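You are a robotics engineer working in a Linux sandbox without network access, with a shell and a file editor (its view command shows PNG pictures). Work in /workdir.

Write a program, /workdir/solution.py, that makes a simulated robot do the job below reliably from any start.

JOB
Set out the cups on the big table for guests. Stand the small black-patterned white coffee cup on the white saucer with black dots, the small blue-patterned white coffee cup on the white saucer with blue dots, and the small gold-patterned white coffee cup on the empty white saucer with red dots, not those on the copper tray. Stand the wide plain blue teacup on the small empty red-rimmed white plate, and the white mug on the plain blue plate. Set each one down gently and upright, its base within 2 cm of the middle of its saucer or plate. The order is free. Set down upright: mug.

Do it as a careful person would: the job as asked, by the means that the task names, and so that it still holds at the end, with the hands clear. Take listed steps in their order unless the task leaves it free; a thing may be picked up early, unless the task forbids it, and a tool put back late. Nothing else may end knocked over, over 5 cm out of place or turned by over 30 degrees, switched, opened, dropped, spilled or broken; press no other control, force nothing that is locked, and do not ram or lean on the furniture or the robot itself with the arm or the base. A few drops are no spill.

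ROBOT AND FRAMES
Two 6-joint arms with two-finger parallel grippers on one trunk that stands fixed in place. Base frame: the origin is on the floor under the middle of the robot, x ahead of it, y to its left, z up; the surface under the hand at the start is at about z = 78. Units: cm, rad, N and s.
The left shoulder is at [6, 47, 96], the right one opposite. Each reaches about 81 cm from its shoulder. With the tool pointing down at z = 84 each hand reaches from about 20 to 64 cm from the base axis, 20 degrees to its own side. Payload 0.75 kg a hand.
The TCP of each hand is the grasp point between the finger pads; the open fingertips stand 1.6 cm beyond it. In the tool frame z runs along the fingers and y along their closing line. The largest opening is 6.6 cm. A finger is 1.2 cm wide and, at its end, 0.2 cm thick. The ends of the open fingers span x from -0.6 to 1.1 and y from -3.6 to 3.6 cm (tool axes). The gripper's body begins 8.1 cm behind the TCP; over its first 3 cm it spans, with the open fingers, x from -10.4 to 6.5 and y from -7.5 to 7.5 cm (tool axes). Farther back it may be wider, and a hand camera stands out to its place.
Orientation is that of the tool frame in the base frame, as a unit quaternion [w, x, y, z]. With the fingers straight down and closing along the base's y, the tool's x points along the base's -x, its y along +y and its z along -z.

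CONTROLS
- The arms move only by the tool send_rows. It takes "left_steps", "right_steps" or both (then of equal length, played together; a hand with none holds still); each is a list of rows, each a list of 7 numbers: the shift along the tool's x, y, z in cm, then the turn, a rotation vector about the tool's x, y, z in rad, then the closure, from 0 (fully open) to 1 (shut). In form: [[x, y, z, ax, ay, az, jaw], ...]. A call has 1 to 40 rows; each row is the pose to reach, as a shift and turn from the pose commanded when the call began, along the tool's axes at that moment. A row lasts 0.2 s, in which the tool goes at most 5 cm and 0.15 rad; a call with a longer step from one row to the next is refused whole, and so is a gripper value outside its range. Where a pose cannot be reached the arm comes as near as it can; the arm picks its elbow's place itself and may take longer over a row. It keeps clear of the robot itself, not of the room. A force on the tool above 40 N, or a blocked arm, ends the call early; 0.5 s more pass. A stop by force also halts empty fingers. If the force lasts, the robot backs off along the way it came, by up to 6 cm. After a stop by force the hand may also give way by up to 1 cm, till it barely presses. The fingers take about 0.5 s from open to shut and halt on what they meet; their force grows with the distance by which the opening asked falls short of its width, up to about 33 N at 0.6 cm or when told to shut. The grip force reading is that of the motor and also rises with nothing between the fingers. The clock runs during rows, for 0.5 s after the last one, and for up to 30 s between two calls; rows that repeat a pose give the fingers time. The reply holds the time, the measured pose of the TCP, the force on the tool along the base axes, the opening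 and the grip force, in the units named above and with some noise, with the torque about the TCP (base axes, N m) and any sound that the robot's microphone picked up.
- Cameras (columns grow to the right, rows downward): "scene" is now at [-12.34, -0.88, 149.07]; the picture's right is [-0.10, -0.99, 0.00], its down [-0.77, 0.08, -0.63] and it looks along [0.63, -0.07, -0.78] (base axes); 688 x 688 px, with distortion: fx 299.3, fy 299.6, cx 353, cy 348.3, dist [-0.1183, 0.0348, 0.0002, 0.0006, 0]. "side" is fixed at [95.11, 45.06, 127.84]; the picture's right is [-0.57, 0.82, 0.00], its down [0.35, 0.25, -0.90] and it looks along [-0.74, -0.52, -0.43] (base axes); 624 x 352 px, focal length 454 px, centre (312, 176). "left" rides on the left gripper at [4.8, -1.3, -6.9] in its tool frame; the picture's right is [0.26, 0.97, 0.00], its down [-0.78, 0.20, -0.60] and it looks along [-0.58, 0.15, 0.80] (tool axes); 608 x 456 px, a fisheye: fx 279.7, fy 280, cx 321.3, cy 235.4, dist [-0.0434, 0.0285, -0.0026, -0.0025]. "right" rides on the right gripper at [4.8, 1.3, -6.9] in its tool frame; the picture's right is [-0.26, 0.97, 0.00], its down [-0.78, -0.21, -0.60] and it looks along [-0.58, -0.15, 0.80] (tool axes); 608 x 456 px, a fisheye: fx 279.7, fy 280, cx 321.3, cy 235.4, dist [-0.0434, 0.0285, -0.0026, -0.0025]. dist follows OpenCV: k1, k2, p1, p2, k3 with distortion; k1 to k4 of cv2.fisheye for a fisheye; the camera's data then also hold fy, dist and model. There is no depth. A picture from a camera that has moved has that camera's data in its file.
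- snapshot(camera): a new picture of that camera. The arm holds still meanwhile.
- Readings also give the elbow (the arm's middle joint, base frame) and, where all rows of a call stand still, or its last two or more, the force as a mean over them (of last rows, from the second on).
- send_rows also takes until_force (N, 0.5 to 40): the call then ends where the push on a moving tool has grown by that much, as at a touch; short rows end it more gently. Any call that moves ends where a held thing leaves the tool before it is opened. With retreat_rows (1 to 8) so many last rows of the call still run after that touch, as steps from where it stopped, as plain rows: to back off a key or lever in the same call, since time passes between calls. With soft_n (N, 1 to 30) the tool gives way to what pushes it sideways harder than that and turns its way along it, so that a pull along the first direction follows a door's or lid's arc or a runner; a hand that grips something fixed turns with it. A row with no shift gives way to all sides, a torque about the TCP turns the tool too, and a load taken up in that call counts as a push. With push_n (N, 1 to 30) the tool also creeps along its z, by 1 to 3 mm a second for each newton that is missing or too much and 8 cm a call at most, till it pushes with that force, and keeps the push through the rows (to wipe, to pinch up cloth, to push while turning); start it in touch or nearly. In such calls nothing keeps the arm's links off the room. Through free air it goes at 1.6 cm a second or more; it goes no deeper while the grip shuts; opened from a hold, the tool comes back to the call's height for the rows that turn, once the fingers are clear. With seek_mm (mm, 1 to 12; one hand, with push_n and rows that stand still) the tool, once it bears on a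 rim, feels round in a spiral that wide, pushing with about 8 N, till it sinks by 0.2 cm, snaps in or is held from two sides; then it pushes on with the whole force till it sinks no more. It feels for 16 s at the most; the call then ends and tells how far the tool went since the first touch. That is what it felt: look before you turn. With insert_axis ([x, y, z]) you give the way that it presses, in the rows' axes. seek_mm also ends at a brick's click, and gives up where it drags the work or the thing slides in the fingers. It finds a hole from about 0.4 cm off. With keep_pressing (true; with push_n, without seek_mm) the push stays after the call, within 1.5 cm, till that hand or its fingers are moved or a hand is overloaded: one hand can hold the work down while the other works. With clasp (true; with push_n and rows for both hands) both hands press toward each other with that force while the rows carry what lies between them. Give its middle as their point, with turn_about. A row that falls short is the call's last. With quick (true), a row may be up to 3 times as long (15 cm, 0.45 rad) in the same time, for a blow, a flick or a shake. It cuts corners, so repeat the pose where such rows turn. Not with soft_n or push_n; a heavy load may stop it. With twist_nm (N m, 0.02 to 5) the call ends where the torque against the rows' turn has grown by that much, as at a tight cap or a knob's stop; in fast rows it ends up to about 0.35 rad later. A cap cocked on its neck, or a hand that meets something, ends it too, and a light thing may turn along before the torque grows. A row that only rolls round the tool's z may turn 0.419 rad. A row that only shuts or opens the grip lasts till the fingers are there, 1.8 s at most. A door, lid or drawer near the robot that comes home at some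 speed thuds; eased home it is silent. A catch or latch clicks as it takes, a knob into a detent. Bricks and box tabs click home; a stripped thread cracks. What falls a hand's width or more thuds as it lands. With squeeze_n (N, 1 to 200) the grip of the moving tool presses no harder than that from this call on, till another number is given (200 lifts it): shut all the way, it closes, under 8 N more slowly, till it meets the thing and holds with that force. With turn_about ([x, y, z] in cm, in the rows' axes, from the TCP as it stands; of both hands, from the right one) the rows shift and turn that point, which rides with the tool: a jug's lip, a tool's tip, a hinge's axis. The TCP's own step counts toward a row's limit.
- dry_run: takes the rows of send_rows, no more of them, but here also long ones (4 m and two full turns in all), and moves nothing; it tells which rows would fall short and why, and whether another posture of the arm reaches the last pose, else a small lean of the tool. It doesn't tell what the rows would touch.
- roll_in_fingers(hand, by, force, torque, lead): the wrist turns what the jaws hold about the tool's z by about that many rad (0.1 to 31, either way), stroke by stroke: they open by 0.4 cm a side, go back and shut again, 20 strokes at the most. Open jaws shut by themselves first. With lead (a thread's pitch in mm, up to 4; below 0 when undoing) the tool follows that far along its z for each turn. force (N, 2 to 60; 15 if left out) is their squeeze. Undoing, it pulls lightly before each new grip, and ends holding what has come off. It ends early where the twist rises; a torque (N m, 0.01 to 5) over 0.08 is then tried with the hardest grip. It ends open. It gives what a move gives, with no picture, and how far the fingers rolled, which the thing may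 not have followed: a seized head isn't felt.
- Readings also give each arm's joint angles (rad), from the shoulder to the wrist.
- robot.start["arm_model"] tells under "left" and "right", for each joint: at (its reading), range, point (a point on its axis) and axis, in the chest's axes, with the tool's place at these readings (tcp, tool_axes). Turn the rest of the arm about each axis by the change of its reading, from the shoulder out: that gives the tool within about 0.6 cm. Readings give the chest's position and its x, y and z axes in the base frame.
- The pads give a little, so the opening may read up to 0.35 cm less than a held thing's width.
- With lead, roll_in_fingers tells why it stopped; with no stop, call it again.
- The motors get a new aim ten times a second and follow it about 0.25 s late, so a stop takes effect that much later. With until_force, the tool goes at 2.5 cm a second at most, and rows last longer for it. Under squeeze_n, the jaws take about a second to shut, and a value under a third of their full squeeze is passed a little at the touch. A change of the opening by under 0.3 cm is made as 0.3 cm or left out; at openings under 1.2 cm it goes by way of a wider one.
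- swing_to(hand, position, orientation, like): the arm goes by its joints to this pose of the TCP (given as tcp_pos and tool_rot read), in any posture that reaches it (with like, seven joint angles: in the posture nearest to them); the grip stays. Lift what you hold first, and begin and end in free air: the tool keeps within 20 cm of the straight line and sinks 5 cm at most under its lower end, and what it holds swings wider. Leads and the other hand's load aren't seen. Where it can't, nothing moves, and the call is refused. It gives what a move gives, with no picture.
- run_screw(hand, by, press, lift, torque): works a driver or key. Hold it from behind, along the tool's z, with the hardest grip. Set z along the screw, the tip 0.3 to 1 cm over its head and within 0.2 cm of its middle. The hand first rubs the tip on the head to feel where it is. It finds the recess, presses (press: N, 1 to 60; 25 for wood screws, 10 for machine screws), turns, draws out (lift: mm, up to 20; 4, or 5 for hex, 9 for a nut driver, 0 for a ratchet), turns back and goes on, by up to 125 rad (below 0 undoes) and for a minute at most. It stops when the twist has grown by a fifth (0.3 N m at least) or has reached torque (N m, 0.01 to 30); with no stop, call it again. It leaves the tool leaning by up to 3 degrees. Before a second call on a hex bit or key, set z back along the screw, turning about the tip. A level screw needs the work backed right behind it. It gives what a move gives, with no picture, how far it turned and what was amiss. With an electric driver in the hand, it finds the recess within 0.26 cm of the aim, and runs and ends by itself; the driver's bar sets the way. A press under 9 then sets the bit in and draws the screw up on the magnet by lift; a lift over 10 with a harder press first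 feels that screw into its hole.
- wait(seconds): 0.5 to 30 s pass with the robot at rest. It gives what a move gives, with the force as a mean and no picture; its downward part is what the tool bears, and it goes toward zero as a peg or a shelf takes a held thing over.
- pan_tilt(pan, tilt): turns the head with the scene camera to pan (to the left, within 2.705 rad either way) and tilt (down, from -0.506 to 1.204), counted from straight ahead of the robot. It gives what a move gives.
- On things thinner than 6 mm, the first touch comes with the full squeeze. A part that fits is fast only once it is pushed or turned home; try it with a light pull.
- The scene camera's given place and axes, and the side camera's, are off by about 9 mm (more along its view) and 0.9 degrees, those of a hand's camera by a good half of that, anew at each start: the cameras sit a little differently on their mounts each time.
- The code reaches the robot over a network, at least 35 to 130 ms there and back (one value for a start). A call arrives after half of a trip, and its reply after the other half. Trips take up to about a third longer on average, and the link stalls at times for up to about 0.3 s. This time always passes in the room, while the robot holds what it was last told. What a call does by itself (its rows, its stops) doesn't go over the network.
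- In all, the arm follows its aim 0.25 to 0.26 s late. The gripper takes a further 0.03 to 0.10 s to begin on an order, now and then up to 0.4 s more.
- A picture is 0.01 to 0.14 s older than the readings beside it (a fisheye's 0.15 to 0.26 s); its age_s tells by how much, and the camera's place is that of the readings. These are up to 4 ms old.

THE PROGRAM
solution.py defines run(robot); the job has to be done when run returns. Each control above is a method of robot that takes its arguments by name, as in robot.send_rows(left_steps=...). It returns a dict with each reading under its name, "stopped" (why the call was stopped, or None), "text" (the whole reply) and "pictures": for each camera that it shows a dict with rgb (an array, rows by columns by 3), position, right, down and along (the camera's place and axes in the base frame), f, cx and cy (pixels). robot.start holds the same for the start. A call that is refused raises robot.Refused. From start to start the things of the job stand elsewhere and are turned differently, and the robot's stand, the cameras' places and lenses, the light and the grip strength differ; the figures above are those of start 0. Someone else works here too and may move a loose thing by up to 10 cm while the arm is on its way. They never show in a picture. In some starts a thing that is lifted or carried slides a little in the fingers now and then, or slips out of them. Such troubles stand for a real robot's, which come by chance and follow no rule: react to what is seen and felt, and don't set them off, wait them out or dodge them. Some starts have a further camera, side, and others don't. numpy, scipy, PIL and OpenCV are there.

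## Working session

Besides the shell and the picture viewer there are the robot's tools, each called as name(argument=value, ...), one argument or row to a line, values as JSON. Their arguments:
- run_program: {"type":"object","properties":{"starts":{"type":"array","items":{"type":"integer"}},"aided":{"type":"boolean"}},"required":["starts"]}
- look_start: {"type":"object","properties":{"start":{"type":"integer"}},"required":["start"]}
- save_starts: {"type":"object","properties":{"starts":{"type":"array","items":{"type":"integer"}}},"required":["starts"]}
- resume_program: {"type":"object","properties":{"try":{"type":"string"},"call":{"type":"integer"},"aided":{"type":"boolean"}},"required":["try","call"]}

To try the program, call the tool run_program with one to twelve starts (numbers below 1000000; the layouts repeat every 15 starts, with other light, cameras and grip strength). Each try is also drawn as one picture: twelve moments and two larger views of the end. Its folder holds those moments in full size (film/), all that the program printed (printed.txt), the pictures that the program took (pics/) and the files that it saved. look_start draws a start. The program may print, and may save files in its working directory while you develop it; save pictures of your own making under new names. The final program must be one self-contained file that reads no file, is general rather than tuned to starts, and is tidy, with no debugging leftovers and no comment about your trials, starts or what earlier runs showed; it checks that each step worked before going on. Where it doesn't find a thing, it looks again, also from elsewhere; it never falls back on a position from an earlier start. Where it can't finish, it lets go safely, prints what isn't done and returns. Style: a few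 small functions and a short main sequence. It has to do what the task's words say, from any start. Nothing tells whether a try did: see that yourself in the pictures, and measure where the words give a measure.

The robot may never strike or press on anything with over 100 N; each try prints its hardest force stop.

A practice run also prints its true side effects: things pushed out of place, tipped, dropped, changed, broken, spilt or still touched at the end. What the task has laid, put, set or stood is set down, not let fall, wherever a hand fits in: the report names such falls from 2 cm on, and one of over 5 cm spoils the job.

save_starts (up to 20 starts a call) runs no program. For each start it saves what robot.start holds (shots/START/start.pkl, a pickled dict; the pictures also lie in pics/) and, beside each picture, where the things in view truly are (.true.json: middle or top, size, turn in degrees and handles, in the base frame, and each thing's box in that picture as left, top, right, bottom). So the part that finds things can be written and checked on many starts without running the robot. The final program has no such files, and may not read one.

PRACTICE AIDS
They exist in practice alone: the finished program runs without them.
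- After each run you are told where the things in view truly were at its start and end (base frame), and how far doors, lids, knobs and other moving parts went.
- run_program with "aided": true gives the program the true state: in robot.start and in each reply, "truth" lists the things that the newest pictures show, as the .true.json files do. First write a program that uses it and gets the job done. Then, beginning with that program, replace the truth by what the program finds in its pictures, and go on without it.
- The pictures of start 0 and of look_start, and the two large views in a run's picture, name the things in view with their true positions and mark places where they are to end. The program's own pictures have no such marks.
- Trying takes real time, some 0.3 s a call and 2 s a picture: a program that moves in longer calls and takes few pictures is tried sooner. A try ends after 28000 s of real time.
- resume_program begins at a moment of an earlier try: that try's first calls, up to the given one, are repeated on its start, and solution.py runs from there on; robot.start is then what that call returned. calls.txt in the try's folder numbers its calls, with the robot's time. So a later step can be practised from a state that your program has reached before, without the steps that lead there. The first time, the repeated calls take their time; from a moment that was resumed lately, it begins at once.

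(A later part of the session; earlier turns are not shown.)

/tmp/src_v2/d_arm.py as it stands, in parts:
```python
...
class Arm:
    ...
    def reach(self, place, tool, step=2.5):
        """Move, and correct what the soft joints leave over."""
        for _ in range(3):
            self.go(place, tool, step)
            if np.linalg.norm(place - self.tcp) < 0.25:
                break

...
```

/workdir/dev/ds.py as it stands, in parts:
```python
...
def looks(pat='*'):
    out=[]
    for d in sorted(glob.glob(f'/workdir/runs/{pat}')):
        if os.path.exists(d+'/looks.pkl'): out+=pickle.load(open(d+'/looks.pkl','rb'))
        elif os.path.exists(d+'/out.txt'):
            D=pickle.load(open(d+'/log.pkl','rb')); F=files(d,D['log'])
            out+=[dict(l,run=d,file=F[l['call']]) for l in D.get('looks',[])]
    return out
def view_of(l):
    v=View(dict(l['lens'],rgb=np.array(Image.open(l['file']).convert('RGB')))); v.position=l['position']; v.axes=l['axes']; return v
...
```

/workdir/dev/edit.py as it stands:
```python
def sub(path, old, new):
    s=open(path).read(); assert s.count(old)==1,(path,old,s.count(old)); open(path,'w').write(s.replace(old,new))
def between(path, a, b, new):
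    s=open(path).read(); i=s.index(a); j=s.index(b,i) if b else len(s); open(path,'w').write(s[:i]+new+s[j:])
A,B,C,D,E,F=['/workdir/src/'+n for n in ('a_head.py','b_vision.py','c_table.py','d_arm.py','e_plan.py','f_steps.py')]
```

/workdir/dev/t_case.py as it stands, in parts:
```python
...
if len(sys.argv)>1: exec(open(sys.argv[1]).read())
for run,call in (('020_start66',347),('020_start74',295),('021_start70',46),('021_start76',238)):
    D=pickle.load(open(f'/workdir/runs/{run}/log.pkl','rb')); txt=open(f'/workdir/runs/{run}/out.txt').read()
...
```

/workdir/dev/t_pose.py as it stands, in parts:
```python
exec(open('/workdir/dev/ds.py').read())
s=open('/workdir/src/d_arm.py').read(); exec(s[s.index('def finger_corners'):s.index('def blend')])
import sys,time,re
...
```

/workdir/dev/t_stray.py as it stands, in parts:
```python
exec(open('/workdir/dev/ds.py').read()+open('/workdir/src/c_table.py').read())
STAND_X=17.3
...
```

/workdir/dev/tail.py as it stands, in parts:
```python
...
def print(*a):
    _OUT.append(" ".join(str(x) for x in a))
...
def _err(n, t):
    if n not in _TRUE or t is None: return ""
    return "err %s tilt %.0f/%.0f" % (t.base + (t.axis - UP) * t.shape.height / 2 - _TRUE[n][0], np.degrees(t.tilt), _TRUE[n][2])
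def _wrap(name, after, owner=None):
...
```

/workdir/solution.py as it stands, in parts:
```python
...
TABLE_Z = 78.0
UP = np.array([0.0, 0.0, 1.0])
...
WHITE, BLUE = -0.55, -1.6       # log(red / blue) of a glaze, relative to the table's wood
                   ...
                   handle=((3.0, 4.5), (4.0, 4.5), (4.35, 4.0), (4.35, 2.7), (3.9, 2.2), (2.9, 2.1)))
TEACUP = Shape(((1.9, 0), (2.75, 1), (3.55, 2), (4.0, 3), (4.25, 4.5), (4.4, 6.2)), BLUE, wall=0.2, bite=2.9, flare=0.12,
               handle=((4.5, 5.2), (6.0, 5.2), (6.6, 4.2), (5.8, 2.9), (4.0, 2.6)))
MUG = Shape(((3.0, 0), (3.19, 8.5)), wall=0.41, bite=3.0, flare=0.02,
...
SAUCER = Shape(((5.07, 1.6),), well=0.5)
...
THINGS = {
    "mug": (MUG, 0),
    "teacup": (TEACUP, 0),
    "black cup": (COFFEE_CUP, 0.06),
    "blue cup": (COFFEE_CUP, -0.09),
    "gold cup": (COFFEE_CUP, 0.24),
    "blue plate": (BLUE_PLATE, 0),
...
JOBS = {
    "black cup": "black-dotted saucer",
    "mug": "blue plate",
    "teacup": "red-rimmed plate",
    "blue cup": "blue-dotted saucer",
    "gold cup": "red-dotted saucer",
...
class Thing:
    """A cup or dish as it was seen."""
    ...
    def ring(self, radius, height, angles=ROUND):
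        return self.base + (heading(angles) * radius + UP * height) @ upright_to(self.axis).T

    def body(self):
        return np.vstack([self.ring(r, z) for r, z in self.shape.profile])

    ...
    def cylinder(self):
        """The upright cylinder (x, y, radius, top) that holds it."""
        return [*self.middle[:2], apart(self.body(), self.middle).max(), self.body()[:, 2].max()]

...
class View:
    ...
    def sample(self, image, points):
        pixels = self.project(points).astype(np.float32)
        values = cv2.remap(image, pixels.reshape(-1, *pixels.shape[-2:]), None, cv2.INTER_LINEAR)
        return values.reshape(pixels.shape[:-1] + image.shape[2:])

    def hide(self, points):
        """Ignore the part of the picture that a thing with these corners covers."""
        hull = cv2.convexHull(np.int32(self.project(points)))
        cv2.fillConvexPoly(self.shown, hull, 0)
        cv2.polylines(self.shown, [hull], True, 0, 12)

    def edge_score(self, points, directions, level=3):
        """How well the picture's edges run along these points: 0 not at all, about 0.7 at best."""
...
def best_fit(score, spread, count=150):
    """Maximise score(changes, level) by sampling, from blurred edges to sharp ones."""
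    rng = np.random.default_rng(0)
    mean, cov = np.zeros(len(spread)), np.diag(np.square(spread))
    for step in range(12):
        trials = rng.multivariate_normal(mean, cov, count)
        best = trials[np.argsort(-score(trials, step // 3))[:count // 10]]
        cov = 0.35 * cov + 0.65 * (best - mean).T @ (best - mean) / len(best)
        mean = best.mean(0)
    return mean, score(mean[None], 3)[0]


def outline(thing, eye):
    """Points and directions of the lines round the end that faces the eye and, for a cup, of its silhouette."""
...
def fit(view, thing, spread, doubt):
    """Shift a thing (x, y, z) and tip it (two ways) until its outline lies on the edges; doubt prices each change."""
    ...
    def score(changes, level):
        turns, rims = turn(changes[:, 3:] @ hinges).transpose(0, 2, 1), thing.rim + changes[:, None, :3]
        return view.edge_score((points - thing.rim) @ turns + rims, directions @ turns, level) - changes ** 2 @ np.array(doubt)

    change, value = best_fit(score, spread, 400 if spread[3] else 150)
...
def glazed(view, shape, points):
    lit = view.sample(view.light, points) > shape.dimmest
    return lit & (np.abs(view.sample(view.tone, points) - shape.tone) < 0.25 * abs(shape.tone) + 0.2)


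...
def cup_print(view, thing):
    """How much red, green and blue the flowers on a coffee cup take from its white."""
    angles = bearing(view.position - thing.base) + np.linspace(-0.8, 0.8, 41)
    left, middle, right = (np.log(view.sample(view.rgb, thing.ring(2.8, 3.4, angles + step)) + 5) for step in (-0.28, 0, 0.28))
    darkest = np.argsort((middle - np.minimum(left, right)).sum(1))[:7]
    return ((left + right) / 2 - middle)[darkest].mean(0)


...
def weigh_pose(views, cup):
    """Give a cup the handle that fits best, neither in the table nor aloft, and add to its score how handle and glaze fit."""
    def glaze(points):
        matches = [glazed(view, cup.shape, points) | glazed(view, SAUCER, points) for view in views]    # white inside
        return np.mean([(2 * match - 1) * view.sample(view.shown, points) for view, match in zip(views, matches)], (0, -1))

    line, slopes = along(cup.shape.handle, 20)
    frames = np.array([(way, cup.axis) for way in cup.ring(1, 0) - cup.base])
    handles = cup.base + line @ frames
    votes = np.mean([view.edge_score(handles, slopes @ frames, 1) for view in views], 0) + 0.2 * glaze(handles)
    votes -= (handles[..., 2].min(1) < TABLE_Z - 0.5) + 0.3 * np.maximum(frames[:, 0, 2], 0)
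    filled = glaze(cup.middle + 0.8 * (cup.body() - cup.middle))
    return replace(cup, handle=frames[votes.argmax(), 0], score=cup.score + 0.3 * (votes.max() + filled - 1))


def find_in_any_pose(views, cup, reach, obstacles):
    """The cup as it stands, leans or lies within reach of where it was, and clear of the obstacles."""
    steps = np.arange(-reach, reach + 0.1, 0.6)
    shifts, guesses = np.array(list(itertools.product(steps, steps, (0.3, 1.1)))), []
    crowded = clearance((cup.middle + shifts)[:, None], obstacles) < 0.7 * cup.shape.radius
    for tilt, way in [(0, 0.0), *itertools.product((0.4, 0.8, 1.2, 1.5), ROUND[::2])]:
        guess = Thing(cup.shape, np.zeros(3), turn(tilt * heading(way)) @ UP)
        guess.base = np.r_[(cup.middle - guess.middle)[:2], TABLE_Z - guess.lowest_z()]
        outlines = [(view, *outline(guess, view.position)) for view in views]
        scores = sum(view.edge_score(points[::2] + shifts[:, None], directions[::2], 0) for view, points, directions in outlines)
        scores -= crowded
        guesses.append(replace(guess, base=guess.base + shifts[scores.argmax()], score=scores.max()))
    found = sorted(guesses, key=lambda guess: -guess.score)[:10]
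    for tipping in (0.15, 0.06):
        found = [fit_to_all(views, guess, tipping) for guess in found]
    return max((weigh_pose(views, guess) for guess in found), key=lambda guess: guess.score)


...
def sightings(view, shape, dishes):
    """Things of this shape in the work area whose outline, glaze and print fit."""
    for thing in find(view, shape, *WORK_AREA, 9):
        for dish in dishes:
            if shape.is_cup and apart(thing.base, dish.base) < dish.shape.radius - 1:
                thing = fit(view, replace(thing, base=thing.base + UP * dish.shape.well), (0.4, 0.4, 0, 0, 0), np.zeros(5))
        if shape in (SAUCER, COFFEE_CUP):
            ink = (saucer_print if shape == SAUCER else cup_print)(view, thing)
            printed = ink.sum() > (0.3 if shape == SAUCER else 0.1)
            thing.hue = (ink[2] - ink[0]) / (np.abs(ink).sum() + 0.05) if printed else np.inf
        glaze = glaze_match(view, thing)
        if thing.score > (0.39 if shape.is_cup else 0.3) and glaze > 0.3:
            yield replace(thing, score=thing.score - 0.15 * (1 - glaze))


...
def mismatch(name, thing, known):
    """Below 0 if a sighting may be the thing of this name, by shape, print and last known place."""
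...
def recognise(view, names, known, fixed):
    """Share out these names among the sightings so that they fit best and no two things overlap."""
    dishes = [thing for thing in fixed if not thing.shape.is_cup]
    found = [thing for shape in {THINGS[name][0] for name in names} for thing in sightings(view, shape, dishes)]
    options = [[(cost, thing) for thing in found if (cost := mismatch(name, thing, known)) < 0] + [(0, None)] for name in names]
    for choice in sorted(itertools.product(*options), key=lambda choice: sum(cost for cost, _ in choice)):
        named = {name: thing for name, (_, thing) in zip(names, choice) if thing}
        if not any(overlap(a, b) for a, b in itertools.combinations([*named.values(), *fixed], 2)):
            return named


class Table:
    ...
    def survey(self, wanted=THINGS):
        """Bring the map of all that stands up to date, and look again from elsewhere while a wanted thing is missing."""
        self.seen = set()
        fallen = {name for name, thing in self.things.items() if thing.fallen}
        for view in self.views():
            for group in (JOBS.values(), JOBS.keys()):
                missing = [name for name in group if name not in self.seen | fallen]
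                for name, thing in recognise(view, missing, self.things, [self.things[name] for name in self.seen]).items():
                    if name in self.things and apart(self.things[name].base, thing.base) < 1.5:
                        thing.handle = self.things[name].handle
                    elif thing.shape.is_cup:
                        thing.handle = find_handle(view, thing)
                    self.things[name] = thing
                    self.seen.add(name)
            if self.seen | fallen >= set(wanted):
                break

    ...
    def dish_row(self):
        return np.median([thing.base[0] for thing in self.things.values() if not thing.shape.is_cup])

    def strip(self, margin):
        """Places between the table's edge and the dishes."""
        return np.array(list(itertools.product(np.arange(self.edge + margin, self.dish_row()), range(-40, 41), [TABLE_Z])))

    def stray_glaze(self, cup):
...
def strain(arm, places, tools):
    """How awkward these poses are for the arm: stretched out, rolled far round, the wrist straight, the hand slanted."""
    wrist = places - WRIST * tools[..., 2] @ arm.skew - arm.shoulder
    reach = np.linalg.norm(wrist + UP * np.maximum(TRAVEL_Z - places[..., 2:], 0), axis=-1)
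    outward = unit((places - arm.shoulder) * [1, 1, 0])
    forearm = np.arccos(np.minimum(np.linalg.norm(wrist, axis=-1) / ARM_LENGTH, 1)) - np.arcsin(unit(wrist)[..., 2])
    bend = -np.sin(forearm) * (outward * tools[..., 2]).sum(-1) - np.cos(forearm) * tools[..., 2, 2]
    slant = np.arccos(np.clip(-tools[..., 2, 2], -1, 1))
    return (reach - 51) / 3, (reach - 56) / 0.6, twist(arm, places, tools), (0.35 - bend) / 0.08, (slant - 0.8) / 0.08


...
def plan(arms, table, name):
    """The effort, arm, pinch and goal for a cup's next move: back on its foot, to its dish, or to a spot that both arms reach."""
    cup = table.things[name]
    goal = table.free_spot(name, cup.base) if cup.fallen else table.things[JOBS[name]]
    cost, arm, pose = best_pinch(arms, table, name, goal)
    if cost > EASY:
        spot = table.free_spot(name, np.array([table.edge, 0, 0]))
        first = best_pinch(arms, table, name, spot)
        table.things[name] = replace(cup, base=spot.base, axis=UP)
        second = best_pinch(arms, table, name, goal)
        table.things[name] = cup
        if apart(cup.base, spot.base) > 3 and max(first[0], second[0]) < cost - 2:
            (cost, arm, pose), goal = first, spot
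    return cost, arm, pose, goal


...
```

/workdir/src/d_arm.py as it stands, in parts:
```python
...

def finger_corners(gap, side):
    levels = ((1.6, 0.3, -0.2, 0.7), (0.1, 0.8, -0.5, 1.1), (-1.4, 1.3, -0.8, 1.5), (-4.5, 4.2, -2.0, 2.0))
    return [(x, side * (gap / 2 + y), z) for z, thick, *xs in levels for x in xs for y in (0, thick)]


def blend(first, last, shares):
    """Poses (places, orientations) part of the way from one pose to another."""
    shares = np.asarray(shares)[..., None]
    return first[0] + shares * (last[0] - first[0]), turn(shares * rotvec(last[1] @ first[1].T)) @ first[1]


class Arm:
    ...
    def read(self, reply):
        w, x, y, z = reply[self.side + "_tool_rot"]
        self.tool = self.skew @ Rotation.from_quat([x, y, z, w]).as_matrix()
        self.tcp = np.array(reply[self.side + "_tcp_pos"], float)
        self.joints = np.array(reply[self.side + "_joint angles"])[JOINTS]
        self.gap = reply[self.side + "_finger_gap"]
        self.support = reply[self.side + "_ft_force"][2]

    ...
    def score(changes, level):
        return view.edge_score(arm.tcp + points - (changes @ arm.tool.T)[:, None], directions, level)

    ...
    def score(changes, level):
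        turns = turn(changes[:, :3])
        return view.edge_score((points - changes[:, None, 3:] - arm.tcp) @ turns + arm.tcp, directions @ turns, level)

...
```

```bash
cd /workdir; cat > /tmp/e.py <<'EOF'
exec(open('/workdir/dev/edit.py').read())
sub(A,"(4.4, 6.2)), BLUE, wall=0.2, bite=2.9, flare=0.12,\n               handle=","(4.4, 6.2)), BLUE,\n               wall=0.2, bite=2.9, flare=0.12, handle=")
sub(B,"        trials = rng","        samples = rng")
sub(B,"best = trials[np.argsort(-score(trials,","best = samples[np.argsort(-score(samples,")
sub(B,"        return view.edge_score((points - thing.rim) @ turns + rims, directions @ turns, level) - changes ** 2 @ np.array(doubt)\n",
"        match = view.edge_score((points - thing.rim) @ turns + rims, directions @ turns, level)\n        return match - changes ** 2 @ np.array(doubt)\n")
sub(B,"    left, middle, right = (np.log(view.sample(view.rgb, thing.ring(2.8, 3.4, angles + step)) + 5) for step in (-0.28, 0, 0.28))\n",
"    arcs = np.array([thing.ring(2.8, 3.4, angles + step) for step in (-0.28, 0, 0.28)])\n    left, middle, right = np.log(view.sample(view.rgb, arcs) + 5)\n")
sub(B,'"""Give a cup the handle that fits best, neither in the table nor aloft, and add to its score how handle and glaze fit."""',
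'"""Give a cup the handle that fits best, neither in the table nor aloft, and score how handle and glaze fit."""')
sub(B,'''        matches = [glazed(view, cup.shape, points) | glazed(view, SAUCER, points) for view in views]    # white inside
        return np.mean([(2 * match - 1) * view.sample(view.shown, points) for view, match in zip(views, matches)], (0, -1))
''','''        match = np.array([glazed(view, cup.shape, points) | glazed(view, SAUCER, points) for view in views])
        return np.mean((2 * match - 1) * [view.sample(view.shown, points) for view in views], (0, -1))
''')
sub(B,'''    def glaze(points):
''','''    def glaze(points):      # its own, or the white that every cup has inside
''')
sub(B,'''        outlines = [(view, *outline(guess, view.position)) for view in views]
        scores = sum(view.edge_score(points[::2] + shifts[:, None], directions[::2], 0) for view, points, directions in outlines)
        scores -= crowded
''','''        scores = np.where(crowded, -1.0, 0.0)
        for view in views:
            points, directions = outline(guess, view.position)
            scores += view.edge_score(points[::2] + shifts[:, None], directions[::2], 0)
''')
sub(C,'''                thing = fit(view, replace(thing, base=thing.base + UP * dish.shape.well), (0.4, 0.4, 0, 0, 0), np.zeros(5))
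''','''                raised = replace(thing, base=thing.base + UP * dish.shape.well)
                thing = fit(view, raised, (0.4, 0.4, 0, 0, 0), np.zeros(5))
''')
sub(C,'''    options = [[(cost, thing) for thing in found if (cost := mismatch(name, thing, known)) < 0] + [(0, None)] for name in names]
''','''    options = [[(cost, thing) for thing in found if (cost := mismatch(name, thing, known)) < 0] + [(0, None)]
               for name in names]
''')
sub(C,"and look again from elsewhere while a wanted thing is missing.","looking again from elsewhere while a wanted thing is missing.")
sub(C,"Bring the map of all that stands up to date, looking","Renew the map of all that stands, looking")
sub(C,'''                for name, thing in recognise(view, missing, self.things, [self.things[name] for name in self.seen]).items():
''','''                fixed = [self.things[name] for name in self.seen]
                for name, thing in recognise(view, missing, self.things, fixed).items():
''')
sub(C,'''        return np.array(list(itertools.product(np.arange(self.edge + margin, self.dish_row()), range(-40, 41), [TABLE_Z])))
''','''        return np.array([(x, y, TABLE_Z) for x in np.arange(self.edge + margin, self.dish_row()) for y in range(-40, 41)])
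'''.replace("        return np.array([(x, y, TABLE_Z) for x in np.arange(self.edge + margin, self.dish_row()) for y in range(-40, 41)])\n",
"        xs = np.arange(self.edge + margin, self.dish_row())\n        return np.array([(x, y, TABLE_Z) for x in xs for y in range(-40, 41)])\n"))
sub(E,"How awkward these poses are for the arm: stretched out,","How awkward these poses are: the arm stretched out,")
sub(E,"The effort, arm, pinch and goal for a cup's next move: back on its foot, to its dish, or to a spot that both arms reach.","The effort, arm, pinch and goal of a cup's next move: onto its foot, to its dish, or to where both arms reach.")
s=open(B).read(); open(B,'w').write('\n'+s if not s.startswith('\n\n') else s)
EOF
python3 /tmp/e.py; ./build.sh final; awk 'length>120{print FILENAME":"FNR": "length": "$0}' src/*.py; sed -n 176,184p solution.py; sed -n 48,52p solution.py
cat > /tmp/smoke.py <<'EOF'
exec(open('/workdir/dev/ds.py').read())
s=open('/workdir/src/d_arm.py').read(); exec(s[s.index('def finger_corners'):s.index('def blend')])
for run,c,n in (('021_start70',46,'black cup'),('021_start75',184,'teacup'),('020_start71',395,'gold cup')):
    L={l['call']:l for l in looks(run)}; ls=[L[c-4],L[c-2],L[c]]; views=[view_of(l) for l in ls]; T=ls[0]['truth']
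    others=[Thing(THINGS[o][0],p) for o,(p,y,t) in T.items() if o in JOBS and o!=n]
    for l,v in zip(ls,views):
        for side in (-1,1): v.hide(l['tcp']+np.array(finger_corners(l['gap'],side))@l['tool'].T)
        for o in others: v.hide(o.body())
    r=find_in_any_pose(views,Thing(THINGS[n][0],np.r_[T[n][0][:2]+2,78]),9,np.array([o.cylinder() for o in others]))
    print(n,'%.2f'%r.score,r.middle,'tilt %.0f'%np.degrees(np.arccos(r.axis[2])),T[n])
EOF
OMP_NUM_THREADS=1 python3 /tmp/smoke.py; cp -r src /tmp/src_v6
```

```text
1053 solution.py

    def in_base(self, place, tool):
        return replace(self, base=place + tool @ self.base, axis=tool @ self.axis, handle=tool @ self.handle)


# ---------------------------------------------------------------- pictures

class View:
    """A picture with its camera's pose, its edge directions and its colour tones."""
COFFEE_CUP = Shape(((1.65, 0), (2.5, 1.6), (2.8, 2.4), (2.88, 5.2)), wall=0.25, bite=2.6, flare=0.02,
                   handle=((3.0, 4.5), (4.0, 4.5), (4.35, 4.0), (4.35, 2.7), (3.9, 2.2), (2.9, 2.1)))
TEACUP = Shape(((1.9, 0), (2.75, 1), (3.55, 2), (4.0, 3), (4.25, 4.5), (4.4, 6.2)), BLUE,
               wall=0.2, bite=2.9, flare=0.12, handle=((4.5, 5.2), (6.0, 5.2), (6.6, 4.2), (5.8, 2.9), (4.0, 2.6)))
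MUG = Shape(((3.0, 0), (3.19, 8.5)), wall=0.41, bite=3.0, flare=0.02,
black cup 0.70 [35.52 -2.44 80.38] tilt 86 (array([35.2, -1.6, 77.6]), 111.0, 87)
teacup 0.73 [ 27.02 -25.17  81.02] tilt 1 (array([ 26.81, -24.8 ,  78.  ]), -58.0, 0)
gold cup 0.38 [27.11 -3.89 81.17] tilt 83 (array([26.8, -4.5, 77.6]), 128.0, 87)
```

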